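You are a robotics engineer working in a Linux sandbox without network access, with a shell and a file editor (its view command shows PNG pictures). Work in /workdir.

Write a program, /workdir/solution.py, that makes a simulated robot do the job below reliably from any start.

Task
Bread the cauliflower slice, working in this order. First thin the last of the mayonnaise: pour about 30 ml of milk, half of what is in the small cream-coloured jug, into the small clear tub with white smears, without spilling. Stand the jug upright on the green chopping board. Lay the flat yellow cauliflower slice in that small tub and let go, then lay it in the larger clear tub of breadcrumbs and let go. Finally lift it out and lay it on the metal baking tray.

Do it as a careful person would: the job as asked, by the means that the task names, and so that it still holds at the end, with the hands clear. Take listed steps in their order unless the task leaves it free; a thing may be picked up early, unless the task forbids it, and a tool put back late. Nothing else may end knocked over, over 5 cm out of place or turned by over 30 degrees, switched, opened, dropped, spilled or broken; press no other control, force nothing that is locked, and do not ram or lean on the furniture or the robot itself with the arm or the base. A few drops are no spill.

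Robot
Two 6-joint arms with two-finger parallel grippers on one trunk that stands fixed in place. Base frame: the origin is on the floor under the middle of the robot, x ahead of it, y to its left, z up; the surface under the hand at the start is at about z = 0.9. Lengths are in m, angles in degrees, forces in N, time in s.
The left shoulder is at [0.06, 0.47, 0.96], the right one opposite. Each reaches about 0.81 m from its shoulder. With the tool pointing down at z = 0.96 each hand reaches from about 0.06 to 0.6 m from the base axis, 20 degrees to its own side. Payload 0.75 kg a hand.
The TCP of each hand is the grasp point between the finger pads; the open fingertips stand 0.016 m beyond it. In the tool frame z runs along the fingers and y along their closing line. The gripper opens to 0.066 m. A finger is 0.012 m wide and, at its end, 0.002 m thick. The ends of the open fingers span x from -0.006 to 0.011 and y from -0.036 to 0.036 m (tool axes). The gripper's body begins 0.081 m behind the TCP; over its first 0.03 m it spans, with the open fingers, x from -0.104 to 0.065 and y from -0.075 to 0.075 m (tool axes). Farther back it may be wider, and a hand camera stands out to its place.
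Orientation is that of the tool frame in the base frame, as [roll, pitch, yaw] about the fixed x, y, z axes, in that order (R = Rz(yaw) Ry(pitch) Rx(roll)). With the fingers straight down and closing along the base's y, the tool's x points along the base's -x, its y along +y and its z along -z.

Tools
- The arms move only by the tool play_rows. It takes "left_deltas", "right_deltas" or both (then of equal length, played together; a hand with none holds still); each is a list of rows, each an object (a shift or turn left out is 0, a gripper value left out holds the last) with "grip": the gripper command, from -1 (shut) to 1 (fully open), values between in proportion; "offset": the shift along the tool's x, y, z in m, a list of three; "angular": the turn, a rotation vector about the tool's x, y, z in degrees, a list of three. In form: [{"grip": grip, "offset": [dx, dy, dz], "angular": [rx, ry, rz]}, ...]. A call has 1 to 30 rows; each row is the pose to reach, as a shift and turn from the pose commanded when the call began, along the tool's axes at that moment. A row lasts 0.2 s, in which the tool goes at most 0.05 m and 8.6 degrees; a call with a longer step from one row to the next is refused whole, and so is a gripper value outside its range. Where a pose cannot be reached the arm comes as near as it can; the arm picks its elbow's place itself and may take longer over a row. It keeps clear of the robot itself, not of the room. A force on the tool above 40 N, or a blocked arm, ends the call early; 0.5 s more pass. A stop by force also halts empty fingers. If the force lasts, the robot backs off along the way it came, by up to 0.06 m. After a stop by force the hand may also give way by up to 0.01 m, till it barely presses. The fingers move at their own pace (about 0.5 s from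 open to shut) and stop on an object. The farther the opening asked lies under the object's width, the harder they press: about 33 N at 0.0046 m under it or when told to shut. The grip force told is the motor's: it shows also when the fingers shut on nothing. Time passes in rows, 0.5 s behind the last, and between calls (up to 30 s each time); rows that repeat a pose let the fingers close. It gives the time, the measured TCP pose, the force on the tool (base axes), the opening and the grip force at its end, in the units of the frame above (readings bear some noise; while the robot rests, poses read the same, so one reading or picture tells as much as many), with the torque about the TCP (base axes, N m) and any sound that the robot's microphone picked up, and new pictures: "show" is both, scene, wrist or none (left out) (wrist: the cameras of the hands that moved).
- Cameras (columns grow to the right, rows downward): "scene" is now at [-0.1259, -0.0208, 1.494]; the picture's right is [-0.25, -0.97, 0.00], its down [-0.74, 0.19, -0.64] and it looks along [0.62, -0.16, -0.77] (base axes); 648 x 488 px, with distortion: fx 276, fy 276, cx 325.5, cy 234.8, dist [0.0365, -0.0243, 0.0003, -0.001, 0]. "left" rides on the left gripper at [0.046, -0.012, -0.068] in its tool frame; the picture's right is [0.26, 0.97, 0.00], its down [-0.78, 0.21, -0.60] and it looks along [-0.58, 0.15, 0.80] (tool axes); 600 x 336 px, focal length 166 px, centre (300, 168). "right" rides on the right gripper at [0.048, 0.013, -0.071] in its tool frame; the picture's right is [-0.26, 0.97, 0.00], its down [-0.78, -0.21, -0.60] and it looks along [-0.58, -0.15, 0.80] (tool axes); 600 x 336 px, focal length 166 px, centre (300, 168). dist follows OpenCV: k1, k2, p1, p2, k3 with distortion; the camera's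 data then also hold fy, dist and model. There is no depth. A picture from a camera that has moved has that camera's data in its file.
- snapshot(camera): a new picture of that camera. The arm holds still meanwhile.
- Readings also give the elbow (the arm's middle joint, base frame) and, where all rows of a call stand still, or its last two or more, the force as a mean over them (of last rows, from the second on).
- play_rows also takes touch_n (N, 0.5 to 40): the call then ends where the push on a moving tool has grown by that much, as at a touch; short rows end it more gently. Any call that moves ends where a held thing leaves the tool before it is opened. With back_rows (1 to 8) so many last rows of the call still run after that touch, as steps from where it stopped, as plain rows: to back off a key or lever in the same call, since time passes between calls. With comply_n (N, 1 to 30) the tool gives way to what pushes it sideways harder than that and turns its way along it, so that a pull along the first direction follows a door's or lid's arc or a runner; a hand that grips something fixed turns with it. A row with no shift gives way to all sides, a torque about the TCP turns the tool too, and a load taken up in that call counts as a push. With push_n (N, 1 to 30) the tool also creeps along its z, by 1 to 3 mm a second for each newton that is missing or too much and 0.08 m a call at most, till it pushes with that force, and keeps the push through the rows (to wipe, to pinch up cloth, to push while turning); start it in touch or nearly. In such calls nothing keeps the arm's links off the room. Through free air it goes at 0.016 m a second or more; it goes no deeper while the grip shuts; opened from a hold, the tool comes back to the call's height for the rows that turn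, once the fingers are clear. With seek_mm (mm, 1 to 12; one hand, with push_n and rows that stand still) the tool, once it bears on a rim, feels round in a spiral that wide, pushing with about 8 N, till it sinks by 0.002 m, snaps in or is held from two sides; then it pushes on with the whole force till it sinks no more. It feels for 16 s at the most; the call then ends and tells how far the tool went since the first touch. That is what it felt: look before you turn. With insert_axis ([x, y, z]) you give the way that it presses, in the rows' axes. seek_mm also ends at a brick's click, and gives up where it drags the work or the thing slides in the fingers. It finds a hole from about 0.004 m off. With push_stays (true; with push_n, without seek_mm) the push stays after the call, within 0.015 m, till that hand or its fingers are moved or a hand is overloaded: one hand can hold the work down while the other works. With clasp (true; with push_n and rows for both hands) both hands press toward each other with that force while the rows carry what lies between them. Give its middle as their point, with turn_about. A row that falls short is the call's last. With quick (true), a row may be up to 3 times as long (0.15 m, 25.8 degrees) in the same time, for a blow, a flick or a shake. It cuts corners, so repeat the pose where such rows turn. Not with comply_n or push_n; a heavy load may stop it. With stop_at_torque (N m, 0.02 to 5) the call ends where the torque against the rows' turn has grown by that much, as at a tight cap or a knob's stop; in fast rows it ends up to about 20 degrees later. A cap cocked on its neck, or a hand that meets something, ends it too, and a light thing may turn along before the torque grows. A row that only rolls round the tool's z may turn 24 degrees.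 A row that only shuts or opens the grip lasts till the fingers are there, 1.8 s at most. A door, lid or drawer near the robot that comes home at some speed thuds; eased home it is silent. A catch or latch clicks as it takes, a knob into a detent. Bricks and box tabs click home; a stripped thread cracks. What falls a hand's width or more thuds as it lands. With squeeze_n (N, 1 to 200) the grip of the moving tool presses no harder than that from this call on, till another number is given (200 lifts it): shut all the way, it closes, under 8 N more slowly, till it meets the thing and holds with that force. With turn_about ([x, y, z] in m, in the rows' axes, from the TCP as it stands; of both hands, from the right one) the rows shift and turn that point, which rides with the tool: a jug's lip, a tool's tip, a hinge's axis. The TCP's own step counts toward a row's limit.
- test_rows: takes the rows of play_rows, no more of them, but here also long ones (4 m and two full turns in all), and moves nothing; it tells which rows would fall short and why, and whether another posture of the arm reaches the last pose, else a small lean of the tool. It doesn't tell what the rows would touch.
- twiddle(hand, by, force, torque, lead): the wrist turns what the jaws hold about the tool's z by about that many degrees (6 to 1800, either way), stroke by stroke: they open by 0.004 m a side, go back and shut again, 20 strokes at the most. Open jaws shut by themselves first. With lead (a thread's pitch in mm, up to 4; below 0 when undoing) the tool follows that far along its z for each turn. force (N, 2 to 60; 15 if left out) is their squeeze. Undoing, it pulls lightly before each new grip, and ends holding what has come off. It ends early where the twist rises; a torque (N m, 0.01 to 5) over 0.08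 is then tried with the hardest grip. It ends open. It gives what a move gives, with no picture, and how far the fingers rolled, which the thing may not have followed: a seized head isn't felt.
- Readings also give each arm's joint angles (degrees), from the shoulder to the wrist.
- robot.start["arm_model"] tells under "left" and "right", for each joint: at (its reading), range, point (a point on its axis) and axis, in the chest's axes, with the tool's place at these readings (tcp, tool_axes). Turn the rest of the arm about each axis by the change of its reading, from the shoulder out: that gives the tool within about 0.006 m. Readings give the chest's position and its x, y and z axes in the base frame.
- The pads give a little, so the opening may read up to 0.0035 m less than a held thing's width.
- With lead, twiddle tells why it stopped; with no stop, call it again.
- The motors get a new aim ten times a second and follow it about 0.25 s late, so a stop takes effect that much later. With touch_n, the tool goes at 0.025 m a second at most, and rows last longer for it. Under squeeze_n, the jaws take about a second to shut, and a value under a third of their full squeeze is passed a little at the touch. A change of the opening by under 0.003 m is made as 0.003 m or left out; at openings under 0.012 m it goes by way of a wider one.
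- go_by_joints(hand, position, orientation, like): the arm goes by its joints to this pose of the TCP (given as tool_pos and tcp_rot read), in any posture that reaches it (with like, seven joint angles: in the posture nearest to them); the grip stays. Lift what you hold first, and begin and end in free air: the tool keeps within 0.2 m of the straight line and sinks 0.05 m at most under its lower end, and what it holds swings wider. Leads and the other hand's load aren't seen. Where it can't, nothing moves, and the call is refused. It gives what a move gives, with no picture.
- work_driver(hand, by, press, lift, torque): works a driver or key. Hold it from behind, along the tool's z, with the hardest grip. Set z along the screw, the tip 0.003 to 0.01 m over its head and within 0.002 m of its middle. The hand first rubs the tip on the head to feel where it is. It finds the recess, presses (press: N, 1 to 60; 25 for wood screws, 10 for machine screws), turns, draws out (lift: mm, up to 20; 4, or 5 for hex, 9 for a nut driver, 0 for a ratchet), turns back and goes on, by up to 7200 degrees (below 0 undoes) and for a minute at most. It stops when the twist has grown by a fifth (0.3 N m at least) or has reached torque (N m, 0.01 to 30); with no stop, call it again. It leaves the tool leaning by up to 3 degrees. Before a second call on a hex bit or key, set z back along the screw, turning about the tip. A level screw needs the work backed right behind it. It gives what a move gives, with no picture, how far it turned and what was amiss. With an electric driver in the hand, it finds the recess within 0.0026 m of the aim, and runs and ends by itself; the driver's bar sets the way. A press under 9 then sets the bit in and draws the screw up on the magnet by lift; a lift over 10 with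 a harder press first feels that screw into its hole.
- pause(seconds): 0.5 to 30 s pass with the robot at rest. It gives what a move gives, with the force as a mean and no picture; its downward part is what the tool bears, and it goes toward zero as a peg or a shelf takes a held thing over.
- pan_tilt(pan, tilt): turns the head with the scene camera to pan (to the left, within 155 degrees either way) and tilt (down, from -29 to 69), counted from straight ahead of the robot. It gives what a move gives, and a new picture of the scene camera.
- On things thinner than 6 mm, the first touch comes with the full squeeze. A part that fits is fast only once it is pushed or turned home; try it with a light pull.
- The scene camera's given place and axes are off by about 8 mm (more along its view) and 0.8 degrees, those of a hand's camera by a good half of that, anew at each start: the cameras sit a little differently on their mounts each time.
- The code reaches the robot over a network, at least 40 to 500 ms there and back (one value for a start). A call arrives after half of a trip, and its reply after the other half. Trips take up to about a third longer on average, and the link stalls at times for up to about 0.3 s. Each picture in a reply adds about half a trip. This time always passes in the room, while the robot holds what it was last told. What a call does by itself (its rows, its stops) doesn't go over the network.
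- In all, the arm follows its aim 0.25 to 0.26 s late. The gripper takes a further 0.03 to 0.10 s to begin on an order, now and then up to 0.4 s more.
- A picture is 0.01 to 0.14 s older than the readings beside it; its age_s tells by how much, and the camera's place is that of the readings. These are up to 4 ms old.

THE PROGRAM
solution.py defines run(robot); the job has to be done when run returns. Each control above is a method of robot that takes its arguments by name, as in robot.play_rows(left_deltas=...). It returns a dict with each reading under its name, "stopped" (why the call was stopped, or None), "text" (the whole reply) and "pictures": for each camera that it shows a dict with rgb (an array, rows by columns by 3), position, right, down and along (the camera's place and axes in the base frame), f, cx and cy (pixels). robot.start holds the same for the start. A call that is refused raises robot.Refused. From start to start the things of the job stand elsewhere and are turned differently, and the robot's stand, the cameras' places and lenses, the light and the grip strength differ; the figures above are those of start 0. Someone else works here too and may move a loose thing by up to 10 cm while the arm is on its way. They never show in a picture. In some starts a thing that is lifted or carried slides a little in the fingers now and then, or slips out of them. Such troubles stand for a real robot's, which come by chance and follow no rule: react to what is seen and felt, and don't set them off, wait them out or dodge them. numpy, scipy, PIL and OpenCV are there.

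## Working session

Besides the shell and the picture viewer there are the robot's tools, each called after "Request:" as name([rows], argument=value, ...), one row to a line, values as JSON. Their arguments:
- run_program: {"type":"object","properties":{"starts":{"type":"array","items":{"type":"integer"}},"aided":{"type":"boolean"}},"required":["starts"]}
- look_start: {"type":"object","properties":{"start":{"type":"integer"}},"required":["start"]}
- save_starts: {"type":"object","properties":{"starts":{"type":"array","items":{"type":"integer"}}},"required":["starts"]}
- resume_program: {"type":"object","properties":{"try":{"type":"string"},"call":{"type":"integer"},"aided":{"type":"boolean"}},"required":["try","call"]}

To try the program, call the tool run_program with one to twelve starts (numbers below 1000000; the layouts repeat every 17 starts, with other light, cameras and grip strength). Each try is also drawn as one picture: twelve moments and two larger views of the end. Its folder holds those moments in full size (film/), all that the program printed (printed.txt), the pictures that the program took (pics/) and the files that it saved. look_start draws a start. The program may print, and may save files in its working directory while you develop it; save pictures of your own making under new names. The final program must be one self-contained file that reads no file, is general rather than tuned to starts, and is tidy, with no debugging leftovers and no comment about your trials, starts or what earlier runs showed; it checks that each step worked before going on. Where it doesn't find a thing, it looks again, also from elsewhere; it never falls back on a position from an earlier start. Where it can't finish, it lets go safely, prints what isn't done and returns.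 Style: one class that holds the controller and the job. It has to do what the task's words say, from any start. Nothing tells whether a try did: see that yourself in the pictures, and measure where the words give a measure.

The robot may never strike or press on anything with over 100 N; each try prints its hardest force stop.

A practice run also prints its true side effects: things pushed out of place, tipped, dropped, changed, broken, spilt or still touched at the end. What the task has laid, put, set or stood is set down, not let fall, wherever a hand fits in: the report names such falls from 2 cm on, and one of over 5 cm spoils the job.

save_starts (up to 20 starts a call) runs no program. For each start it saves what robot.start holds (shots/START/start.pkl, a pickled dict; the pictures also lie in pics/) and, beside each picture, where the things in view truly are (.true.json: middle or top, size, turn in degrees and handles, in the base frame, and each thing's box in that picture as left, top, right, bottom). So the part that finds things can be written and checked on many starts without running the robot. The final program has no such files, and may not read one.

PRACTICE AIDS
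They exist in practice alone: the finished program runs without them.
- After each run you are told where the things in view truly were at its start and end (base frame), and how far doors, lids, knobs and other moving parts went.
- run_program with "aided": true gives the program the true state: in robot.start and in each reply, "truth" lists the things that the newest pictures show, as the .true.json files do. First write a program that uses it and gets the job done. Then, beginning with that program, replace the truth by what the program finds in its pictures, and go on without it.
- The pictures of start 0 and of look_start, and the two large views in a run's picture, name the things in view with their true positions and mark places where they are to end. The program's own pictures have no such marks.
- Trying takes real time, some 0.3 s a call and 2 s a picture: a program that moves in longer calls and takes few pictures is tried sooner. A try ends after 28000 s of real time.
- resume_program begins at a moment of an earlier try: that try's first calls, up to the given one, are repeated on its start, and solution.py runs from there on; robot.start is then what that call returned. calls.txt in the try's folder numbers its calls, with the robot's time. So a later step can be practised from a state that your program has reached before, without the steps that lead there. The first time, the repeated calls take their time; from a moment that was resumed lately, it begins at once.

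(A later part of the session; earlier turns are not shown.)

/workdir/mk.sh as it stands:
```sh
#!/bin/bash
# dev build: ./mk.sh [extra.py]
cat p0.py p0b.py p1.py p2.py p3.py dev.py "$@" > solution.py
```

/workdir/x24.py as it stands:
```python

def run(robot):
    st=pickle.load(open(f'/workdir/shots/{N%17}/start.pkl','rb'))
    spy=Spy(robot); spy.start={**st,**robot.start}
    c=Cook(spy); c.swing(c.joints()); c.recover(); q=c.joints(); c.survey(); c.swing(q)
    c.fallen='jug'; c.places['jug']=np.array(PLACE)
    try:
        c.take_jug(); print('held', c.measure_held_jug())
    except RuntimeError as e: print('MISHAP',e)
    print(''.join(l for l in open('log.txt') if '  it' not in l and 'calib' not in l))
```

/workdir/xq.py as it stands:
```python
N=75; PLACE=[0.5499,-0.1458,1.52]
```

```bash
cd /workdir; echo "N=143; PLACE=[0.5456,-0.1378,-0.41]" > xq.py; ./mk.sh xq.py x24.py; rm -f log.txt; cat p0.py p0b.py
```

```text
"""Bread a cauliflower slice: thin the mayonnaise with milk, then dip, crumb and tray the slice.

The arm's readings are some degrees off, so arm and cameras are first calibrated against the speckle of
the counter. Things are found by fitting their known shapes to the pictures. A place is (x, y, yaw), a
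pose is (position, rotation matrix); lengths are in m and angles in degrees unless noted.
"""
from contextlib import suppress
from itertools import product
from types import SimpleNamespace as Record

import cv2
import numpy as np
from scipy.interpolate import CubicSpline
from scipy.ndimage import (gaussian_filter1d, grey_closing, grey_opening, map_coordinates, maximum_filter,
                           maximum_filter1d, minimum_filter)
from scipy.optimize import least_squares
from scipy.spatial.transform import Rotation

COUNTER = 0.9
FRONT = 0.285                                   # the least x that the slice may be pushed to
HEADROOM = 0.017                                # between the carried slice and a rim
UP = np.array([0.0, 0.0, 1.0])

OPEN, NARROW = 0.066, 0.02                      # the opening to grasp with, and to push with
LEAST_OPENING = {"jug": 0.05, "slice": 0.042}   # below it, the thing is not between the fingers
GENTLE, FIRM = 7.5, 200                         # squeeze for the jug while upright, and while pouring
PAD = np.array([0.0025, 0, 0.003])              # where the jug's neck is held, in the tool's frame
PINCH = np.array([0.0025, 0, 0.01])             # where the slice is held

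JOINTS = [0, 1, 3, 4, 5, 6]                     # which of the seven readings are the arm's joints
PARKED = np.array([-30, -20, 90, 0, 108, 0.0])
DOWNWARD = np.array([20, 70, 0, 90.0])          # the four middle joints with the tool pointing down
LOOKOUTS = np.array([[57, 22, 55, -4, 99, 46], [40, 6, 76, 0, 97, -30], [9, -4, 87, 2, 106, 9],
                     [48, 4, 75, 12, 92, -50], [25, 0, 85, 0, 100, 60], [70, 15, 65, 0, 100, 0.0]])

DOSE = 30                                       # ml
CLING = 2.5                                     # ml that stand behind the lip without running over
POUR_HEADING = 172                              # the jug's mouth faces the head's camera
TILT_STEP = 1.0
TILTS = np.array([55, 60, 64, 68, 70, 72, 74, 76, 78, 80, 82, 84, 86, 90, 100])
KEPT = np.array([166, 141, 119, 96.5, 86, 75.5, 65.5, 56, 46.5, 38, 30, 22.5, 16, 9.5, 1])  # ml at each tilt


# ---------------------------------------------------------------- geometry

def unit(v):
    v = np.asarray(v, float)
    return v / np.maximum(np.linalg.norm(v, axis=-1, keepdims=True), 1e-12)


def turn(vector):
    """Rotation matrix of a rotation vector in radians."""
    return cv2.Rodrigues(np.asarray(vector, float))[0]


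def turn_vector(matrix):
    return Rotation.from_matrix(matrix).as_rotvec()


def yawed(degrees):
    return turn(np.radians(degrees) * UP)


def wrap(degrees, period=360.0):
    return (degrees + period / 2) % period - period / 2


def heading(v):
    return float(np.degrees(np.arctan2(v[1], v[0])))


def tool_axes(azimuth, pitch):
    """Tool frame that points toward `azimuth`, `pitch` below the level, and closes level."""
    return yawed(azimuth) @ turn([0, np.radians(90 + pitch), 0])


def read_arm(start, hand):
    """An arm's joints and tool in the base frame."""
    model, chest = start["arm_model"][hand], np.array(start["chest axes"]).T
    origin = np.array(start["chest position"])
    return Record(zero=np.array(model["at"])[JOINTS], limits=np.array(model["range"])[JOINTS],
                  axes=unit(np.array(model["axis"])[JOINTS] @ chest.T),
                  points=np.array(model["point"])[JOINTS] @ chest.T + origin,
                  tcp=chest @ model["tcp"] + origin,
                  frame=Rotation.from_matrix(chest @ np.array(model["tool_axes"]).T).as_matrix())


def forward(arm, q):
    """TCP, tool axes, and each joint's axis and point, at the joint angles q."""
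    R, t = np.eye(3), np.zeros(3)
    axes, points = np.empty((6, 3)), np.empty((6, 3))
    for i in range(6):
        axes[i], points[i] = R @ arm.axes[i], R @ arm.points[i] + t
        R = R @ turn(arm.axes[i] * np.radians(q[i] - arm.zero[i]))
        t = points[i] - R @ arm.points[i]
    return R @ arm.tcp + t, R @ arm.frame, axes, points


def inverse(arm, p, R, q):
    """Joint angles near q that give the pose, and how far off it they stay."""
    q = np.array(q, float)
    for _ in range(40):
        tcp, frame, axes, points = forward(arm, q)
        error = np.r_[p - tcp, 0.2 * turn_vector(R @ frame.T)]
        if np.linalg.norm(error) < 3e-5:
            break
        J = np.r_[np.cross(axes, tcp - points).T, 0.2 * axes.T]
        step = np.degrees(np.linalg.solve(J.T @ J + 1e-5 * np.eye(6), J.T @ error))
        q = np.clip(q + step * min(1, 20 / np.abs(step).max()), *arm.limits.T)
    return q, np.linalg.norm(error)


# ---------------------------------------------------------------- cameras

def camera(picture):
    """A picture with its camera's pose and lens, and a mask of the pixels that may be used."""
    axes = np.array([picture["right"], picture["down"], picture["along"]], float).T
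    return Record(rgb=np.asarray(picture["rgb"]), p=np.array(picture["position"], float),
                  R=Rotation.from_matrix(axes).as_matrix(),
                  f=np.array([picture["f"], picture.get("fy", picture["f"])], float),
                  c=np.array([picture["cx"], picture["cy"]], float) - 0.5,
                  dist=np.array(picture.get("dist", np.zeros(5)), float),
                  free=np.ones(np.shape(picture["rgb"])[:2], np.float32))


def placed(cam, p, R):
    return Record(**{**vars(cam), "p": p, "R": R})


def nudged(cam, change):
    """The camera shifted and turned a little along its own axes."""
    return placed(cam, cam.p + cam.R @ change[:3], cam.R @ turn(change[3:6]))


def project(cam, points):
    local = (np.asarray(points, float) - cam.p) @ cam.R
    depth = np.maximum(local[..., 2], 1e-3)
    x, y = local[..., 0] / depth, local[..., 1] / depth
    if cam.dist.any():
        k1, k2, p1, p2, k3 = cam.dist
        r = np.minimum(x * x + y * y, 2.5)
        gain = 1 + r * (k1 + r * (k2 + r * k3))
        x, y = (x * gain + 2 * p1 * x * y + p2 * (r + 2 * x * x),
                y * gain + 2 * p2 * x * y + p1 * (r + 2 * y * y))
    return np.stack([x, y], -1) * cam.f + cam.c


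def on_level(cam, pixels, z):
    """Where the pixels' rays meet the level plane at height z."""
    flat = (np.asarray(pixels, float) - cam.c) / cam.f
    if cam.dist.any():
        flat = cv2.undistortPoints(flat.reshape(-1, 1, 2), np.eye(3), cam.dist).reshape(flat.shape)
    rays = np.concatenate([flat, np.ones(flat.shape[:-1] + (1,))], -1) @ cam.R.T
    return cam.p + rays * ((z - cam.p[2]) / rays[..., 2:])


def in_view(cam, pixels, margin=2):
    size = np.array(cam.rgb.shape[1::-1])
    return np.all((pixels > margin) & (pixels < size - 1 - margin), axis=-1)


def sample(image, pixels):
    return map_coordinates(image, [pixels[..., 1], pixels[..., 0]], order=1, mode="nearest")


def plan_view(cam, low, high, z, step):
    """The picture redrawn on a level grid (rows along x), what of it is seen, and the grid."""
    x, y = np.meshgrid(np.arange(low[0], high[0], step), np.arange(low[1], high[1], step),
                       indexing="ij")
    grid = np.stack([x, y, np.full_like(x, z)], -1)
    pixels = project(cam, grid).astype(np.float32)
    rgb = cv2.remap(cam.rgb, pixels[..., 0], pixels[..., 1], cv2.INTER_LINEAR)
    return rgb.astype(np.float32), in_view(cam, pixels, 1) & (sample(cam.free, pixels) > 0.5), grid


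def blur(image, sigma):
    return cv2.GaussianBlur(np.asarray(image, np.float32), (0, 0), sigma)


def grain(cam, low, high, step):
    """The counter's speckle in plan view, evened out in contrast."""
    rgb, seen, grid = plan_view(cam, low, high, COUNTER, step)
    light = np.log(rgb.mean(2) + 10)
    speckle = blur(light, 0.0016 / step) - blur(light, 0.005 / step)
    speckle /= np.sqrt(blur(speckle ** 2, 0.008 / step) + 0.012 ** 2)
    smooth = blur(rgb, 0.003 / step)
    seen &= (smooth.mean(2) > 45) & (np.ptp(smooth, axis=2) < 0.28 * smooth.max(2))
    seen &= np.linalg.norm(grid - cam.p, axis=-1) < 3 * (cam.p[2] - COUNTER)
    return (speckle * seen).astype(np.float32), seen, grid


def match_counter(cam, scene, reach):
    """Pixels of the hand's and of the scene camera that show the same spots of the counter."""
    step, half = 0.0015, 14
    radius = int(reach / step)
    size = 1.6 * (cam.p[2] - COUNTER) + reach + 0.03
    ours, seen, grid = grain(cam, cam.p - size, cam.p + size, step)
    theirs = grain(scene, cam.p - size, cam.p + size, step)[0]
    whole = cv2.blur(seen.astype(np.float32), (2 * half + 1,) * 2) > 0.85
    edge, pairs = half + radius, []
    for i in range(edge, len(ours) - edge, 14):
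        for j in range(edge, ours.shape[1] - edge, 14):
            if not whole[i, j]:
                continue
            fit = cv2.matchTemplate(theirs[i - edge:i + edge + 1, j - edge:j + edge + 1],
                                    ours[i - half:i + half + 1, j - half:j + half + 1], cv2.TM_CCORR)
            a, b = np.unravel_index(fit.argmax(), fit.shape)
            if fit[a, b] > 0.33 * (2 * half + 1) ** 2 and 0 < min(a, b) and max(a, b) < 2 * radius:
                shift = np.array([a + summit(fit[a - 1:a + 2, b]), b + summit(fit[a, b - 1:b + 2]), radius])
                pairs.append([grid[i, j], grid[i, j] + (shift - radius) * step])
    if len(pairs) < 12:
        return None
    pairs = np.array(pairs)
    agree = cv2.findHomography(pairs[:, 0, :2] * 1000, pairs[:, 1, :2] * 1000, cv2.RANSAC, 1.2)[1]
    if agree is None or agree.sum() < 12:
        return None
    pairs = pairs[agree.ravel() > 0]
    pairs = pairs[::len(pairs) // 80 + 1]
    return project(cam, pairs[:, 0]), project(scene, pairs[:, 1])


def summit(three):
    """Offset of a parabola's top from the middle of three values."""
    return 0.5 * (three[0] - three[2]) / min(three[0] - 2 * three[1] + three[2], -1e-9)


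def outward(cam, points, normals):
    """Pixels of outline points, and the directions in the picture across the outline."""
    local = (points - cam.p) @ cam.R
    across = normals @ cam.R
    across = across - local * ((across * local).sum(-1) / (local * local).sum(-1))[..., None]
    return project(cam, points), unit(across[..., :2])


def find_edges(image, pixels, across, reach):
    """The steepest fall of the image near each pixel along `across`: its place and height."""
    offsets = np.arange(-reach - 0.75, reach + 0.76, 0.25)
    values = sample(image, pixels[:, None] + offsets[:, None] * across[:, None])
    fall = values[:, :-6] - values[:, 6:]
    best = (fall * (1 - 0.3 * (offsets[3:-3] / reach) ** 2)).argmax(1)
    return pixels + offsets[best + 3, None] * across, fall[np.arange(len(best)), best]


# ---------------------------------------------------------------- shapes

# Corners of one finger and of the gripper's body, in the tool's frame.
FINGER = np.array([[-0.0023, 0, 0.016], [0.0073, 0, 0.016], [0.0073, 0.003, 0.016], [0.0145, 0.0165, -0.018],
                   [0.018, 0.034, -0.036], [0.02, 0.04, -0.05], [-0.027, 0.04, -0.066],
                   [-0.027, 0.006, -0.05]])
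HAND = np.array([[-0.104, 0.075, -0.081], [0.065, 0.075, -0.081], [0.02, 0.073, -0.05],
                 [0.015, 0.047, -0.018]])


def finger_flanks(poses, opening):
    """Points along the outer edges of both fingers in these tool poses."""
    edge = np.linspace(FINGER[2:5], FINGER[3:6], 8).reshape(-1, 3) + [0, opening / 2, 0]
    return np.vstack([p + edge * [x, y, 1] @ R.T for (p, R), x, y in product(poses, (1, -1), (1, -1))])


def finger_outline(opening):
    """Points of both fingertips' outline as the hand's camera sees it, with inward normals."""
    points, normals = [], []
    for side in (1, -1):
        y = side * opening / 2
        edges = [([-0.0034, y + side * 0.0003, 0.013], [-0.0184, y + side * 0.0044, -0.029], 12),
                 ([-0.0007, y, 0.016], [0.0057, y, 0.016], 5),
                 ([0.0077, y + side * 0.0037, 0.014], [0.0124, y + side * 0.0126, -0.008], 10)]
        for start, end, count in edges:
            inward = np.cross(np.subtract(end, start), np.subtract(start, [0.05, 0.013, -0.071]))
            inward *= np.sign(inward @ (np.array([0.001, y + side * 0.002, 0.006]) - start))
            points.append(np.linspace(start, end, count))
            normals.append(np.tile(unit(inward), (count, 1)))
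    return np.vstack(points), np.vstack(normals)


# The jug's frame has its origin under the middle of the foot and x toward the handle.
JUG_HEIGHTS = np.array([0, 0.008, 0.02, 0.028, 0.035, 0.042, 0.05, 0.062, 0.072, 0.082, 0.091, 0.1])
JUG_RADII = np.array([272, 304, 341, 364, 376, 373, 356, 328, 305, 294, 300, 308]) * 1e-4
JUG_WALL = np.c_[JUG_RADII, 0 * JUG_RADII, JUG_HEIGHTS]
JUG_NECK = np.array([0, 0, 0.083])
SPOUT = 0.0077
HANDLE = np.array([[0.0353, 0.0826], [0.0466, 0.0868], [0.0624, 0.0824], [0.0712, 0.0704],
                   [0.0705, 0.0567], [0.059, 0.0393], [0.0438, 0.0295]])
HANDLE_BAR = np.array([0.0038, 0.0073])
HEEL = JUG_WALL[0]      # the edge of the foot over which the jug tips onto its handle
LEAN = 47               # how far it then leans


def jug_radius(z, angle=0.0):
    """Outer radius of the jug at height z; the handle is at angle 0, the spout opposite."""
    spout = np.exp(-(wrap(np.degrees(angle) + 180) / 20) ** 2) * np.clip((z - 0.076) / 0.024, 0, 1)
    return np.interp(z, JUG_HEIGHTS, JUG_RADII) + SPOUT * spout


def jug_outline(eye):
    """Points of the jug's outline as seen from `eye`, and their normals, all in the jug's frame."""
    def surface(z, a):
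        return np.stack([jug_radius(z, a) * np.cos(a), jug_radius(z, a) * np.sin(a), z + 0 * a], -1)

    z = np.linspace(0.004, 0.096, 20)
    slope = (jug_radius(z + 0.004) - jug_radius(z - 0.004)) / 0.008
    half = np.arccos(np.clip((jug_radius(z) + slope * (eye[2] - z)) / np.hypot(*eye[:2]), -1, 1))
    points, normals = [], []
    for a in np.arctan2(eye[1], eye[0]) + np.array([half, -half]):
        points.append(surface(z, a))
        normals.append(np.c_[np.cos(a), np.sin(a), -slope])
    a = np.linspace(0, 2 * np.pi, 32, endpoint=False)
    for level, side in ((0.0, -1), (0.1, 1)):
        ring = surface(level, a)
        normal = np.cross(surface(level, a + 0.05) - surface(level, a - 0.05), ring - eye)
        points.append(ring)
        normals.append(normal * np.sign((normal * (unit(ring * [1, 1, 0]) + side * UP)).sum(1))[:, None])
    curve = CubicSpline(np.linspace(0, 1, len(HANDLE)), np.insert(HANDLE, 1, 0, axis=1))
    share = np.linspace(0.03, 0.97, 22)
    middle, along = curve(share), unit(curve(share, 1))
    normal = unit(np.cross(along, middle - eye))
    bar = HANDLE_BAR[[0, 1, 0]]
    for side in (1, -1):
        points.append(middle + side * bar * unit(bar * normal))
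        normals.append(side * normal)
    return np.vstack(points), unit(np.vstack(normals))


def against_body(eye, points):
    """Which points of the jug have its body before or behind them."""
    line = points[:, None] + np.linspace(-0.1, 0.1, 51)[:, None] * unit(eye - points)[:, None]
    z, radius = line[..., 2], np.linalg.norm(line[..., :2], axis=-1)
    return ((np.abs(z - 0.05) < 0.0495) & (radius < jug_radius(z) - 0.001)).any(1)


def edge_profiles(cam, pixels, across, offsets):
    """How much each pixel, shifted by the offsets along `across`, looks like a plain thing's edge."""
    image = cam.rgb.astype(np.float32)
    rows = pixels[:, None] + offsets[:, None] * across[:, None]
    values = sum(cv2.remap(image, (rows + t * across[:, None, ::-1] * [1, -1]).astype(np.float32), None,
                           cv2.INTER_LINEAR) for t in (-1.5, 0, 1.5)) / 3
    fall = -gaussian_filter1d(values, 2.5, axis=1, order=1, mode="nearest") * 10
    size = np.linalg.norm(fall, axis=2) * np.where(fall.sum(2) > 0, 1, 0.6)
    return size / (maximum_filter1d(size, 13, axis=1) + 0.08 * (values.mean(2) + 30))


def fit_jug(cams, pose_of, guess, spread, reaches=(10, 5, 3)):
    """Fit the parameters of pose_of to the jug's outline; gives them and how well it fits (0 to 1)."""
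    def outline(cam, x):
        p, R = pose_of(x)
        points, normals = jug_outline((cam.p - p) @ R)
        return outward(cam, points @ R.T + p, normals @ R.T) + (points,)

    x, random = np.array(guess, float), np.random.default_rng(0)
    for reach in reaches:
        offsets = np.arange(-reach, reach + 0.1, 0.25)
        profiles, slopes = [], []
        for cam in cams:
            pixels, across, points = outline(cam, x)
            p, R = pose_of(x)
            clear = in_view(cam, pixels, 3) & (sample(cam.free, pixels) > 0.5)
            eye = (cam.p - p) @ R
            clear &= ~against_body(eye, points) & (np.linalg.norm(points - eye, axis=1) > 0.045)
            moved = np.array([outline(cam, x + 0.01 * change)[0] - pixels for change in np.diag(spread)])
            slopes.append((moved * across).sum(2).T[clear] * 100)
            profiles.append(edge_profiles(cam, pixels, across, offsets)[clear])
        profiles, slopes = np.vstack(profiles), np.vstack(slopes)
        if len(slopes) < 20:
            return x, 0.0
        soft = gaussian_filter1d(profiles, 0.4 * reach, axis=1)
        soft[:, [0, -1]] = soft.mean()

        def score(shifts, table=soft, caution=0.25):
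            columns = np.clip(np.round((shifts @ slopes.T + reach) * 4).astype(int), 0, len(offsets) - 1)
            return (table[np.arange(len(slopes)), columns].sum(-1)
                    - caution * ((shifts + (x - guess) / spread) ** 2).sum(-1))

        cover = np.linalg.inv(slopes.T @ slopes / len(slopes) / (0.3 * reach) ** 2 + np.eye(len(x)))
        shifts = random.multivariate_normal(0 * x, cover, 3000) * random.random((3000, 1)) * 1.5
        shifts = shifts[np.argsort(-score(shifts))[:24]]
        for size in np.geomspace(0.4, 0.03, 14):
            steps = random.multivariate_normal(0 * x, cover, (24, 20)) * size * (np.arange(20) > 0)[:, None]
            shifts += steps[np.arange(24), score(shifts[:, None] + steps).argmax(1)]
        best = shifts[score(shifts).argmax()]
        x = x + best * spread
    return x, score(best, profiles, 0) / len(slopes)


def standing(x, z=COUNTER):
    """Pose of an upright thing from x, y, yaw and, where given, an error of height."""
    return np.array([x[0], x[1], z + sum(x[3:])]), yawed(x[2])


def leaning(x):
    """Pose of a jug from the position of its neck, its yaw, its roll and its lean toward the handle."""
    R = Rotation.from_euler("ZXY", x[3:], degrees=True).as_matrix()
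    return x[:3] - R @ JUG_NECK, R


# ---------------------------------------------------------------- finding things

# Outlines from above, as superellipses: half length and width, power, and the height they lie at.
BOARD = Record(size=(0.15, 0.1), power=12, z=COUNTER + 0.007)
TRAY = Record(size=(0.195, 0.135), power=12, z=COUNTER + 0.012)
JUG = Record(size=(0.045, 0.038), power=2, z=COUNTER + 0.107)
BELLY = Record(size=(0.042, 0.035), power=2, z=COUNTER + 0.04)
SLICE = Record(size=(0.057, 0.029), power=4, z=COUNTER + 0.012)
SMALL_TUB = Record(size=(0.076, 0.075), power=2.55, z=COUNTER + 0.038)
POOL = Record(size=(0.0575, 0.057), power=2.55, z=COUNTER + 0.005)
CRUMB_TUB = Record(size=(0.1005, 0.1074), power=2.55, z=COUNTER + 0.051)
CRUMBS = Record(size=(0.077, 0.08), power=2.55, z=COUNTER + 0.007)
OBSTACLES = {"jug": JUG, "small tub": SMALL_TUB, "crumb tub": CRUMB_TUB, "board": BOARD, "tray": TRAY}
WORK = np.array([[0.12, -0.85], [0.98, 0.62]])


def beyond(shape, offsets):
    """How far points, given in a flat shape's own axes, lie outside its outline."""
    u = np.abs(offsets[..., :2]) / shape.size + 1e-6
    level = (u ** shape.power).sum(-1) ** (1 / shape.power)
    return (level - 1) / np.linalg.norm((u / level[..., None]) ** (shape.power - 1) / shape.size, axis=-1)


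def outside(shape, place, points):
    """The same for points in the base frame and the shape at place = (x, y, yaw)."""
    return beyond(shape, (np.asarray(points)[..., :2] - place[:2]) @ yawed(place[2])[:2, :2])


def tones(cam, area, z, step):
    """Plan view as lightness, yellowness and redness against the counter's grey."""
    rgb, seen, grid = plan_view(cam, *area, z, step)
    red, green, blue = np.moveaxis(blur(rgb, 0.0015 / step) / cam.grey, 2, 0)
    light = (red + green + blue) / 3 + 0.1
    return Record(light=light, yellow=((red + green) / 2 - blue) / light, red=(red - green) / light,
                  seen=seen, grid=grid, step=step)


def search(plan, pitch, *layers):
    """The place (x, y, yaw) that scores best, and the score.

    A layer is (evidence, shape, bands). Each band (from, to, weight) along the shape's outline
    adds its mean evidence times its weight.
    """
    half = int(max(np.hypot(*shape.size) + 0.03 for _, shape, _ in layers) / plan.step)
    offsets = (np.stack(np.mgrid[:2 * half + 1, :2 * half + 1], -1) - half) * plan.step

    def best(yaw):
        scores = 0
        for evidence, shape, bands in layers:
            distance, template = outside(shape, (0, 0, yaw), offsets), 0
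            for low, high, weight in bands:
                band = np.clip(np.minimum(distance - low, high - distance) / plan.step + 0.5, 0, 1)
                template = template + band * weight / band.sum()
            scores = scores + cv2.matchTemplate(np.pad(evidence, half).astype(np.float32),
                                                template.astype(np.float32), cv2.TM_CCORR)
        i, j = np.add(np.unravel_index(scores[1:-1, 1:-1].argmax(), np.subtract(scores.shape, 2)), 1)
        shift = np.array([summit(scores[i - 1:i + 2, j]), summit(scores[i, j - 1:j + 2])])
        return np.r_[plan.grid[i, j, :2] + np.clip(shift, -1, 1) * plan.step, yaw], scores[i, j]

    yaw = max(np.arange(0, 180, pitch), key=lambda yaw: best(yaw)[1])
    for span in (0.6 * pitch, 0.25 * pitch):
        yaw += span * np.clip(summit([best(yaw + k * span)[1] for k in (-1, 0, 1)]), -1, 1)
    return best(yaw)


def ramp(values, low, high):
    return np.clip((values - low) / (high - low), 0, 1)


def around(place, radius):
    return np.array([place[:2] - radius, place[:2] + radius])


def see_board(cams, area):
    """The board: a green rectangle."""
    plan = tones(cams[0], area, BOARD.z, 0.004)
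    green = ramp(plan.yellow, 0.1, 0.2) * ramp(plan.red, 0.09, 0.05)
    green = np.where(plan.seen & (plan.light > 0.55), green, 0.4)
    return search(plan, 10, (green, BOARD, [(-0.06, 0, 1), (0, 0.02, -0.8)]))


def see_tray(cams, area):
    """The tray: grey like the counter, but with brown stains."""
    plan = tones(cams[0], area, TRAY.z, 0.004)
    plain = (plan.light > 0.5) & (plan.light < 1.15) & plan.seen
    brown = np.where(plain, blur(plan.yellow + plan.red, 0.8), 1)
    stains = ramp(brown - minimum_filter(blur(brown, 1.2), 15), 0.07, 0.11) * (brown < 0.45)
    stained = grey_closing(grey_opening(stains, 3), 13)
    return search(plan, 10, (stained, TRAY, [(-0.12, 0, 1), (0, 0.03, -0.5)]))


def see_slice(cams, area, z=SLICE.z):
    """The slice: yellow with a golden tinge."""
    plan = tones(cams[0], area, z, 0.001 if np.ptp(area, axis=0).max() < 0.25 else 0.003)
    near = int(0.015 / plan.step)
    golden = ramp(maximum_filter(blur(plan.red, near / 5), 2 * near), 0.03, 0.07)
    golden *= ramp(maximum_filter(plan.light, near), 0.8, 1.1) * ramp(plan.red - 0.6 * plan.yellow, 0.08, 0)
    fits = []
    for least in (0.13, 0.23):
        yellow = np.where(plan.seen, ramp(plan.yellow, least, least + 0.14) * golden, 0.4)
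        fits.append(search(plan, 12, (yellow, SLICE, [(-0.02, 0, 1), (0, 0.012, -1)])))
    return max(fits, key=lambda fit: fit[1])


def rim_layer(cams, area, shape):
    """A clear tub shows by its rim: a pale, bluish ridge."""
    ridges, views = 0, 0
    for cam in cams:
        plan = tones(cam, area, shape.z, 0.002)
        glint = np.log(plan.light) - 2 * plan.yellow
        clear = minimum_filter(plan.seen & (plan.light > 0.5) & (plan.yellow < 0.2), 7)
        ridges = ridges + np.clip((glint - blur(glint, 4)) / 0.06, -1, 1) * clear
        views = views + clear
    bands = [(-0.008, -0.002, 0.6), (0.001, 0.007, -0.3), (-0.017, -0.011, -0.3)]
    return plan, (ridges / np.maximum(views, 1), shape, bands)


def see_small_tub(cams, area):
    """The small tub: a rim, and under it the pool of milk once there is one."""
    plan = tones(cams[0], area, POOL.z, 0.002)
    plain = plan.seen & (plan.light > 0.6) & (plan.yellow < 0.15)
    white = np.where(plain, ramp(grey_opening(plan.light, 5), 1.5, 1.8), 0.3)
    return search(plan, 12, rim_layer(cams, area, SMALL_TUB)[1],
                  (white, POOL, [(-0.03, -0.001, 0.5), (0.002, 0.012, -0.5)]))


def see_crumb_tub(cams, area):
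    """The large tub: a bright, grainy, yellowish heap with a rim over it."""
    plan = tones(cams[0], area, CRUMBS.z, 0.003)
    bright = grey_closing(plan.light, 5)
    grainy = ramp(bright, 1.2, 1.45) * ramp(maximum_filter(bright - plan.light, 7), 0.04, 0.12) * plan.seen
    grainy *= ramp(grey_closing(plan.yellow, 5), -0.02, 0.05)
    fits = []
    for _ in range(3):
        heap, score = search(plan, 30, (grainy, CRUMBS, [(-0.05, 0, 1), (0.005, 0.025, -1)]))
        grainy = grainy * (outside(CRUMBS, heap, plan.grid) > 0)
        close, layer = rim_layer(cams, around(heap, 0.15), CRUMB_TUB)
        place, rim = search(close, 12, layer)
        fits.append((place, rim + max(score, 0) / 2 * (np.linalg.norm(place[:2] - heap[:2]) < 0.03)))
        if fits[-1][1] > 0.75:
            break
    return max(fits, key=lambda fit: fit[1])


def see_jug(cams, area):
    """Try the jug's outline on the brightest plain patches."""
    plan = tones(cams[0], area, BELLY.z, 0.003)
    cream = ramp(grey_opening(plan.light, 7), 1.25, 1.55) * (plan.yellow < 0.25) * plan.seen
    fits = []
    for _ in range(3):
        patch = search(plan, 30, (cream, BELLY, [(-0.03, 0, 1), (0.004, 0.02, -0.6)]))[0]
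        cream = cream * (outside(BELLY, patch, plan.grid) > 0.02)
        fits += [fit_jug(cams, standing, np.r_[patch[:2], yaw], np.array([0.015, 0.015, 35]))
                 for yaw in (0, 90, 180, -90)]
        if max(fit[1] for fit in fits) > 0.65:
            break
    return max(fits, key=lambda fit: fit[1])


def tub_floor(cam, tub):
    """Lightness of the spots on the small tub's floor."""
    plan = tones(cam, around(tub, 0.05), COUNTER + 0.004, 0.002)
    return plan.light[np.linalg.norm(plan.grid[..., :2] - tub[:2], axis=-1) < 0.045]


# Each thing's finder, and the least score at which it is believed.
FINDERS = {"jug": (see_jug, 0.68), "small tub": (see_small_tub, 0.5), "crumb tub": (see_crumb_tub, 0.6),
           "board": (see_board, 0.55), "tray": (see_tray, 0.55), "slice": (see_slice, 0.55)}
```

Request:
resume_program(try="062_start143", call=26, aided=true)

```text
start 143: the program ran to its end; ended at 131 s after 34 calls; force stops 0; side effects: milk jug is still touched; picture: runs/074_start143/film.png
truly, at the start (base frame, m): milk jug middle [0.568, -0.14, 0.95], turned 0.0 degrees; mayonnaise tub middle [0.376, -0.294, 0.92], turned 179.0 degrees; chopping board top [0.441, 0.23, 0.907], turned 162.0 degrees; narrow cauliflower slice middle [0.36, -0.097, 0.908], turned 66.0 degrees; mayo tub top [0.376, -0.294, 0.904], turned 179.0 degrees; crumb tub top [0.381, -0.521, 0.904], turned 9.0 degrees; tray top [0.72, -0.35, 0.904], turned -90.0 degrees; crumb tub middle [0.381, -0.521, 0.926], turned 9.0 degrees; chopping board middle [0.441, 0.23, 0.903], turned 162.0 degrees
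truly, at the end (base frame, m): milk jug middle [0.568, -0.14, 1.016], turned 0.0 degrees; mayonnaise tub middle [0.376, -0.294, 0.92], turned 179.0 degrees; chopping board top [0.441, 0.23, 0.907], turned 162.0 degrees; narrow cauliflower slice middle [0.36, -0.097, 0.908], turned 66.0 degrees; mayo tub top [0.376, -0.294, 0.904], turned 179.0 degrees; crumb tub top [0.381, -0.521, 0.904], turned 9.0 degrees; tray top [0.72, -0.35, 0.904], turned -90.0 degrees; herb jar lid middle [0.78, -0.05, 1.028], turned -90.0 degrees; herb jar middle [0.78, -0.05, 0.967], turned -90.0 degrees; baking tray middle [0.72, -0.35, 0.909], turned -90.0 degrees; topping canister lid middle [0.877, -0.022, 1.011], turned -70.0 degrees; grated topping canister middle [0.877, -0.022, 0.956], turned -70.0 degrees; breadcrumb canister lid middle [0.95, -0.23, 1.019], turned -100.0 degrees; chopping board middle [0.441, 0.23, 0.903], turned 162.0 degrees; kitchen scale tare button middle [0.584, 0.755, 0.919], slid to -0.0 (shut 0.0, open 0.002); lid middle [0.92, -0.34, 1.054], turned -80.0 degrees
truly, parts that move: top right drawer unit drawer slides from 0 (shut) to 475 (open) mm: 0 at the start, 0 to 0 on the way, 0 at the end; kitchen scale tare button slides from 0 (shut) to 2 (open) mm: -0 at the start, -0 to -0 on the way, -0 at the end
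held True
      TRUE milk jug [0.568, -0.14, 0.95] 0.0 0 [0.9, 1.0]
      TRUE mayonnaise tub [0.376, -0.294, 0.92] 179.0 0 [0.9, 0.94]
      TRUE narrow cauliflower slice [0.36, -0.097, 0.908] 66.0 0 [0.9, 0.916]
      TRUE baking tray [0.72, -0.35, 0.909] -90.0 0 [0.9, 0.918]
      TRUE chopping board [0.441, 0.23, 0.903] 162.0 0 [0.9, 0.907]
      TRUE crumb tub [0.381, -0.521, 0.926] 9.0 0 [0.9, 0.952]
71.3 see tray [ 0.744 -0.366 93.704] 0.79
95.1 settled 0 [ 0.9  0.  -0.1]
95.1 leaning [ 0.6253 -0.1299  0.9783  6.2236 -1.8321 47.273 ] 0.42 0.84
95.1 see jug [  0.55   -0.135 194.885] 0.87
100.1 see jug [ 0.545 -0.135  1.019] 0.85
111.5 jug [ 0.5442 -0.1344  1.0906  0.0012] 0.83
113.9 jug [ 0.5439 -0.1353  1.119   0.0011] 0.82
120.8 settled 4 [-0.   0.3  0.1]
120.8 jug [ 0.5448 -0.1346  0.8635  0.0009] 0.73
124.1 settled 0 [-0.6 -0.7 -1.2]
124.1 at [ 1.4 -0.6 -0.2] [ 44.  21.  98. -88.  30. 105.]
127.0 grip 0.0598 8.1
      TRUE milk jug [0.568, -0.141, 1.012] 0.0 0 [0.961, 1.062]
      TRUE milk jug [0.568, -0.14, 1.015] 0.0 0 [0.965, 1.065]
129.8 held [ 0.8 -0.3 -0.6] [ 0.1 -0.5  0.6] 0.79
```

```bash
cd /workdir; python fin.py; cp solution.py final_d.py; for n in p0 p0b p1 p2 p3; do cp $n.py ${n}_d.py; done; sed -n '562,920p' solution.py
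```

```text
1504 lines
           "board": (see_board, 0.55), "tray": (see_tray, 0.55), "slice": (see_slice, 0.55)}


class Cook:
    """The controller and the job. The right arm does the work; the left one keeps out of the way."""

    def __init__(self, robot):
        self.robot = robot
        self.now = robot.start
        self.arm = read_arm(robot.start, "right")
        self.shoulder = self.arm.points[1]
        self.aim = self.joints()            # the joint angles last asked for
        self.way = np.zeros(6)              # the direction in which each joint moved last
        self.drag = np.zeros((2, 6))        # lag that was learnt, for either direction
        self.error = np.zeros(18)           # joint offsets, arm's foot, fingers, hand camera
        self.scene_error = np.zeros(6)      # shift and turn of the head's camera
        self.map = None                     # the head's picture of the counter, with the arms aside
        self.mount = None                   # the hand's camera in the tool's frame, as it is told
        self.hand_grey = None               # the counter's colour in that camera
        self.views, self.fingers = [], []   # what the calibration rests on
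        self.places = {}                    # where each thing was seen last
        self.holds = self.held = None       # the name of the held thing, its pose in the tool's frame
        self.fallen = None                  # the name of the thing that has slipped out
        self.first_drop = None              # the jug's tilt at which the milk began to run

    # ------------------------------------------------------------ the arm

    def read_pose(self):
        return (np.array(self.now["right_tool_pos"]),
                Rotation.from_euler("xyz", self.now["right_tcp_rot"], degrees=True).as_matrix())

    def joints(self):
        """The joint angles as read, made finer by the reading of the tool's pose."""
        return inverse(self.arm, *self.read_pose(), np.array(self.now["right_joint angles"])[JOINTS])[0]

    def pose(self, q=None, error=None):
        """Where the tool truly is."""
        error = self.error if error is None else error
        p, R = forward(self.arm, (self.joints() if q is None else q) + error[:6])[:2]
        return p + error[6:9] + R @ error[9:12], R

    def solve(self, p, R, q):
        """Joint readings near q at which the tool truly has this pose, or None."""
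        q, miss = inverse(self.arm, p - self.error[6:9] - R @ self.error[9:12], R, q + self.error[:6])
        q = q - self.error[:6]
        inside = np.all(np.abs(q - self.arm.limits.mean(1)) < np.ptp(self.arm.limits, axis=1) / 2 - 4)
        return q if miss < 3e-4 and inside and q[2] > 14 else None

    def trace(self, poses, q=None, step=0.02, angle=4.0):
        """Joint path from q straight through the poses, or None where the arm can't follow."""
        path, q = [], self.joints() if q is None else q
        p, R = self.pose(q)
        for goal, frame in poses:
            swing = turn_vector(frame @ R.T)
            count = int(max(np.linalg.norm(goal - p) / step, np.degrees(np.linalg.norm(swing)) / angle)) + 1
            for share in np.arange(1, count + 1) / count:
                after = self.solve(p + share * (goal - p), turn(share * swing) @ R, q)
                if after is None or np.abs(after - q).max() > 22:
                    return None
                q = after
                path.append(q)
            p, R = goal, frame

    def lag(self, q, way):
        """How far friction and weight keep each joint from its aim when it has moved this way."""
        points = forward(self.arm, q)[3]
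        reach = np.linalg.norm((points[5] - points[1])[:2])
        return np.where(way < 0, self.drag[0] + [0.1, 0.1 + 5 * reach, 1.0, 0, 0, 0],
                        self.drag[1] + [-0.1, 1.8 * reach - 0.7, 0.05, 0, 0, 0])

    def play(self, aims):
        """Send aims of the joints as rows; tells whether they ran to their end.

        After a stop the arm is aimed anew at where it is, so that the next rows count from a known pose.
        """
        steps, last = [], self.aim
        for aim in aims:
            (p0, R0), (p1, R1) = forward(self.arm, last)[:2], forward(self.arm, aim)[:2]
            parts = int(max(np.linalg.norm(p1 - p0) / 0.04,
                            np.degrees(np.linalg.norm(turn_vector(R1 @ R0.T))) / 7.5)) + 1
            steps += [last + (aim - last) * k / parts for k in range(1, parts + 1)]
            last = aim
        for first in range(0, len(steps), 30):
            p0, R0 = forward(self.arm, self.aim)[:2]
            rows = []
            for aim in steps[first:first + 30]:
                p, R = forward(self.arm, aim)[:2]
                rows.append({"offset": (R0.T @ (p - p0)).tolist(),
                             "angular": np.degrees(turn_vector(R0.T @ R)).tolist()})
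                self.aim = aim
            self.now = self.robot.play_rows(right_deltas=rows)
            if self.now["stopped"]:
                self.aim, self.way = self.joints(), np.zeros(6)
                try:
                    self.check_hold()
                finally:
                    self.swing(self.joints())
                return False
            self.check_hold()
        return True

    def follow(self, path, free):
        """Run along a joint path, each joint aimed ahead by its lag, which it learns in free air."""
        last, aims, run = self.joints(), [], np.zeros(6)
        behind = last - self.aim
        for q in path:
            moving = np.abs(q - last) > 0.15
            way = np.where(moving, np.sign(q - last), self.way)
            run = np.where(way == self.way, run, 0) + moving * np.abs(q - last)
            self.way, last = way, np.where(moving, q, last)
            behind = np.where(moving, self.lag(q, way), behind)
            behind[3:] = 0
            aims.append(q - behind)
        done = self.play(aims)
        if done and free:
            miss = np.clip(self.joints() - path[-1], -0.8, 0.8)
            for j in (1, 2):
                self.drag[int(self.way[j] > 0), j] += 0.5 * miss[j] * (run[j] > 1.5)
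        return done

    def move(self, *poses, step=0.02, angle=4.0, within=None, free=True):
        """Go straight through the poses, and settle `within` that distance of the last one.

        In free air, the joints' friction alone can set off a stop: then the arm goes on more slowly.
        """
        for _ in range(3):
            path = self.trace(poses, None, step, angle)
            if path is None:
                raise RuntimeError("a place that the arm needs is out of its reach")
            if self.follow(path, free) or not free:
                if within:
                    self.settle(*poses[-1], within)
                return
            at = self.pose()[0]
            detours = [np.linalg.norm(at - a[0]) + np.linalg.norm(at - b[0]) - np.linalg.norm(a[0] - b[0])
                       for a, b in zip([self.pose(path[0]), *poses], poses)]
            poses, step, angle = poses[np.argmin(detours):], step / 2, angle / 2
        raise RuntimeError("the arm is held up")

    def settle(self, p, R, within, rounds=10):
        """Work shoulder and elbow onto the pose, and give the wrist the time to get there by itself."""
        for _ in range(rounds):
            q = self.joints()
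            goal = self.solve(p, R, q)
            if goal is None:
                break
            miss = (goal - q) * [0, 1, 1, 0, 0, 0]
            if np.linalg.norm(self.pose(q + miss)[0] - self.pose(q)[0]) < within:
                if np.abs(goal - q)[3:5].max() < 0.8:
                    break
                miss *= 0
            way = np.sign(miss) * (np.abs(miss) > 0.5 * np.abs(miss).max())
            aim = np.where(way == self.way, self.aim + miss, goal - self.lag(goal, way) - 0.4 * way)
            aim = np.where(way == 0, self.aim, aim)
            self.way = np.where(way == 0, self.way, way)
            self.play([aim])

    def swing(self, q):
        """Go through free air by the joints to the posture q."""
        if q is None:
            raise RuntimeError("a place that the arm needs is out of its reach")
        p, R = forward(self.arm, q)[:2]
        self.now = self.robot.go_by_joints(
            hand="right", position=p.tolist(), like=np.insert(q, 2, 0).tolist(),
            orientation=Rotation.from_matrix(R).as_euler("xyz", degrees=True).tolist())
        stopped, self.way = self.now["stopped"], np.zeros(6)
        self.aim = self.joints() if stopped else inverse(self.arm, p, R, self.joints())[0]
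        self.check_hold()
        if stopped:
            raise RuntimeError("the arm is held up")

    def bend_wrist_down(self):
        """High over the counter, bring the wrist from its pouring side back to the usual one."""
        if self.joints()[4] < 0:
            self.rise()
            for bend in (-40, 40):
                self.swing(np.array([30, -10, 80, -75, bend, 75.0]))

    def inward(self, p):
        """The level direction from a point to the shoulder."""
        return unit((self.shoulder - p) * [1, 1, 0])

    def rise(self, height=COUNTER + 0.17):
        """Lift the tool as it is turned, drawing it in where the arm is too short for that."""
        p, R = self.pose()
        for draw in np.arange(0, 0.2, 0.02):
            goal = p + (height - p[2]) * UP + draw * self.inward(p)
            path = self.trace([(goal, R)])
            if p[2] < height - 0.01 and path is not None and path[-1][2] > 35:
                return self.move((goal, R), step=0.012)

    def grip(self, opening, rows=1, **options):
        row = {"grip": float(np.clip(2 * opening / OPEN - 1, -1, 1))}
        self.now = self.robot.play_rows(right_deltas=[row] * rows, **options)
        return self.now["right_opening"]

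    def release(self, *openings):
        """Open step by step, with the arm so aimed that it neither sinks nor rises as it comes free."""
        self.holds = None
        for opening in openings:
            q, self.way = self.joints(), np.zeros(6)
            self.play([q - 0.6 * self.lag(q, -np.ones(6)) - 0.4 * self.lag(q, np.ones(6))])
            self.grip(opening, rows=2)

    def take(self, name, p, R):
        """Note that the fingers hold this thing, which now has this pose."""
        at, frame = self.pose()
        self.holds, self.held = name, (frame.T @ (p - at), frame.T @ R)

    def held_pose(self):
        p, R = self.pose()
        return p + R @ self.held[0], R @ self.held[1]

    def holding(self, p, R):
        """The tool's pose that gives the held thing this pose."""
        frame = R @ self.held[1].T
        return p - frame @ self.held[0], frame

    def check_hold(self):
        """Raise if what the fingers should hold has left them."""
        slipped = self.holds == "slice" and "left the tool" in str(self.now["stopped"])
        if slipped or self.holds and self.now["right_opening"] < LEAST_OPENING[self.holds]:
            self.fallen, self.holds = self.holds, None
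            raise RuntimeError(f"the {self.fallen} is not in the fingers")

    # ------------------------------------------------------------ cameras and calibration

    def scene(self):
        cam = nudged(camera(self.robot.snapshot(camera="scene")["pictures"]["scene"]), self.scene_error)
        cam.grey = self.map.grey
        return cam

    def look(self, learn=False):
        """A picture of the hand's camera, in its true place. It can also improve the calibration."""
        cam = camera(self.robot.snapshot(camera="right")["pictures"]["right"])
        if self.mount is None:
            p, R = self.read_pose()
            self.mount = placed(cam, R.T @ (cam.p - p), R.T @ cam.R)
        view = Record(cam=cam, q=self.joints(), opening=self.now["right_opening"])
        if learn:
            self.learn_from(view)
        cam = self.hand_camera(view)
        cam.free, cam.grey = self.beside_fingers(view), self.hand_grey
        return cam

    def learn_from(self, view):
        """Add a view of the hand's camera to the calibration, if it matches the map of the counter."""
        if len(self.fingers) < 4 and view.opening > OPEN - 0.002:
            self.find_fingers(view)
        before = self.error, self.scene_error
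        for reach in 0.06, 0.009:
            view.pairs = match_counter(self.hand_camera(view), nudged(self.map, self.scene_error), reach)
            if view.pairs is None:
                self.error, self.scene_error = before
                return
            self.calibrate(self.views + [view])
        view.grey = [np.median(sample(blur(layer, 2), view.pairs[0])) for layer in cv2.split(view.cam.rgb)]
        self.views.append(view)
        self.hand_grey = np.median([view.grey for view in self.views], axis=0)

    def hand_camera(self, view, error=None):
        error = self.error if error is None else error
        p, R = self.pose(view.q, error)
        mount = nudged(self.mount, error[12:])
        return placed(view.cam, p + R @ mount.p, R @ mount.R)

    def beside_fingers(self, view):
        """Mask of the picture's part that the fingers don't hide."""
        mount = nudged(self.mount, self.error[12:])
        free = np.ones(view.cam.rgb.shape[:2], np.uint8)
        for side in (1, -1):
            corners = FINGER.copy()
            corners[:, 1] = side * (corners[:, 1] + view.opening / 2)
            cv2.fillConvexPoly(free, cv2.convexHull(project(mount, corners).astype(np.int32)), 0)
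        return cv2.erode(free, np.ones((7, 7), np.uint8)).astype(np.float32)

    def find_fingers(self, view):
        """Measure the fingertips' outline: it tells how the camera sits on the hand."""
        image = np.log(blur(view.cam.rgb.mean(2), 0.6) + 15)
        points, normals = finger_outline(view.opening)
        across = outward(self.mount, points, normals)[1]
        steps = np.arange(-0.015, 0.0151, 0.001)
        shifts = np.stack(np.meshgrid(steps, steps, steps), -1).reshape(-1, 1, 3)
        pixels = project(self.mount, points - shifts)
        contrast = sample(image, pixels - 2 * across) - sample(image, pixels + 2 * across)
        pixels = pixels[np.minimum(contrast, 0.5).mean(1).argmax()]
        edges, fall = find_edges(np.exp(image), pixels, across, 2.5)
        good = fall > 15
        if good.mean() > 0.6:
            self.fingers.append((points[good], edges[good], across[good]))

    def calibrate(self, views):
        """Find the errors of the arm and the cameras that make all their pictures agree."""
        spread = np.r_[[2.5] * 6, 0.003, 0.003, 0.002, [0.002] * 3, [0.004] * 3, [0.008] * 3,
                       [0.008] * 3, [0.014] * 3]

        def misfit(x):
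            scene, mount = nudged(self.map, x[18:]), nudged(self.mount, x[12:18])
            parts = [x / spread]
            for view in views:
                gap = (on_level(self.hand_camera(view, x[:18]), view.pairs[0], COUNTER)
                       - on_level(scene, view.pairs[1], COUNTER))
                parts.append(gap[:, :2].ravel() / 0.005)
            for points, edges, across in self.fingers:
                parts.append(((project(mount, points) - edges) * across).sum(1) / 0.6)
            return np.concatenate(parts)

        result = least_squares(misfit, np.r_[self.error, self.scene_error], x_scale=spread,
                               loss="soft_l1", max_nfev=12)
        self.error, self.scene_error = result.x[:18], result.x[18:]

    def survey(self):
        """Clear the head's view, map the counter and calibrate the arm against that map."""
        self.robot.go_by_joints(hand="left", position=[0.29, 0.6, 1.18], orientation=[180, 0, -150])
        self.swing(PARKED)
        self.now = self.robot.pan_tilt(pan=-9, tilt=47)
        self.map = camera(self.now["pictures"]["scene"])
        rgb, seen, _ = plan_view(self.map, (0.22, -0.6), (0.52, 0.5), COUNTER, 0.003)
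        self.map.grey = np.median(blur(rgb, 2)[seen], axis=0)
        if self.see("tray", [self.map]) is not None:
            pixels = np.moveaxis(np.indices(self.map.free.shape)[::-1], 0, -1)
            self.map.free *= outside(TRAY, self.places["tray"], on_level(self.map, pixels, TRAY.z)) > 0
        for q in LOOKOUTS:
            self.swing(q)
            self.look(learn=True)
            if len(self.views) >= 3:
                return
        raise RuntimeError("the cameras' pictures of the counter don't match")

    def see(self, name, cams, area=WORK, **options):
        """The place (x, y, yaw) of a thing in these pictures, or None."""
        finder, least = FINDERS[name]
        place, score = finder(cams, area, **options)
        unmoved = name in self.places and np.linalg.norm(place[:2] - self.places[name][:2]) < 0.015
        if score < least * (0.5 if unmoved and name != "jug" else 1):
            return None
        self.places[name] = place
        return place

    def find(self, name):
        """Where a thing is now. If need be, the arm swings aside and the hand's camera looks too."""
        place = self.see(name, [self.scene()])
        for waist in (10, 65, 35, 0 if self.holds else -25):
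            if place is None:
                self.rise()
                self.swing(np.r_[waist, self.joints()[1:]])
                cams = [self.scene(), self.look()]
                place = self.see(name, cams)
                place = self.see(name, cams[::-1]) if place is None else place
        if place is None:
            raise RuntimeError(f"the {name} is nowhere to be seen")
        return place

    # ------------------------------------------------------------ the jug

    def posture(self, p, R):
        """Joint angles for a pose with the wrist bent the usual way, or None."""
        radial = heading(p - self.shoulder)
```

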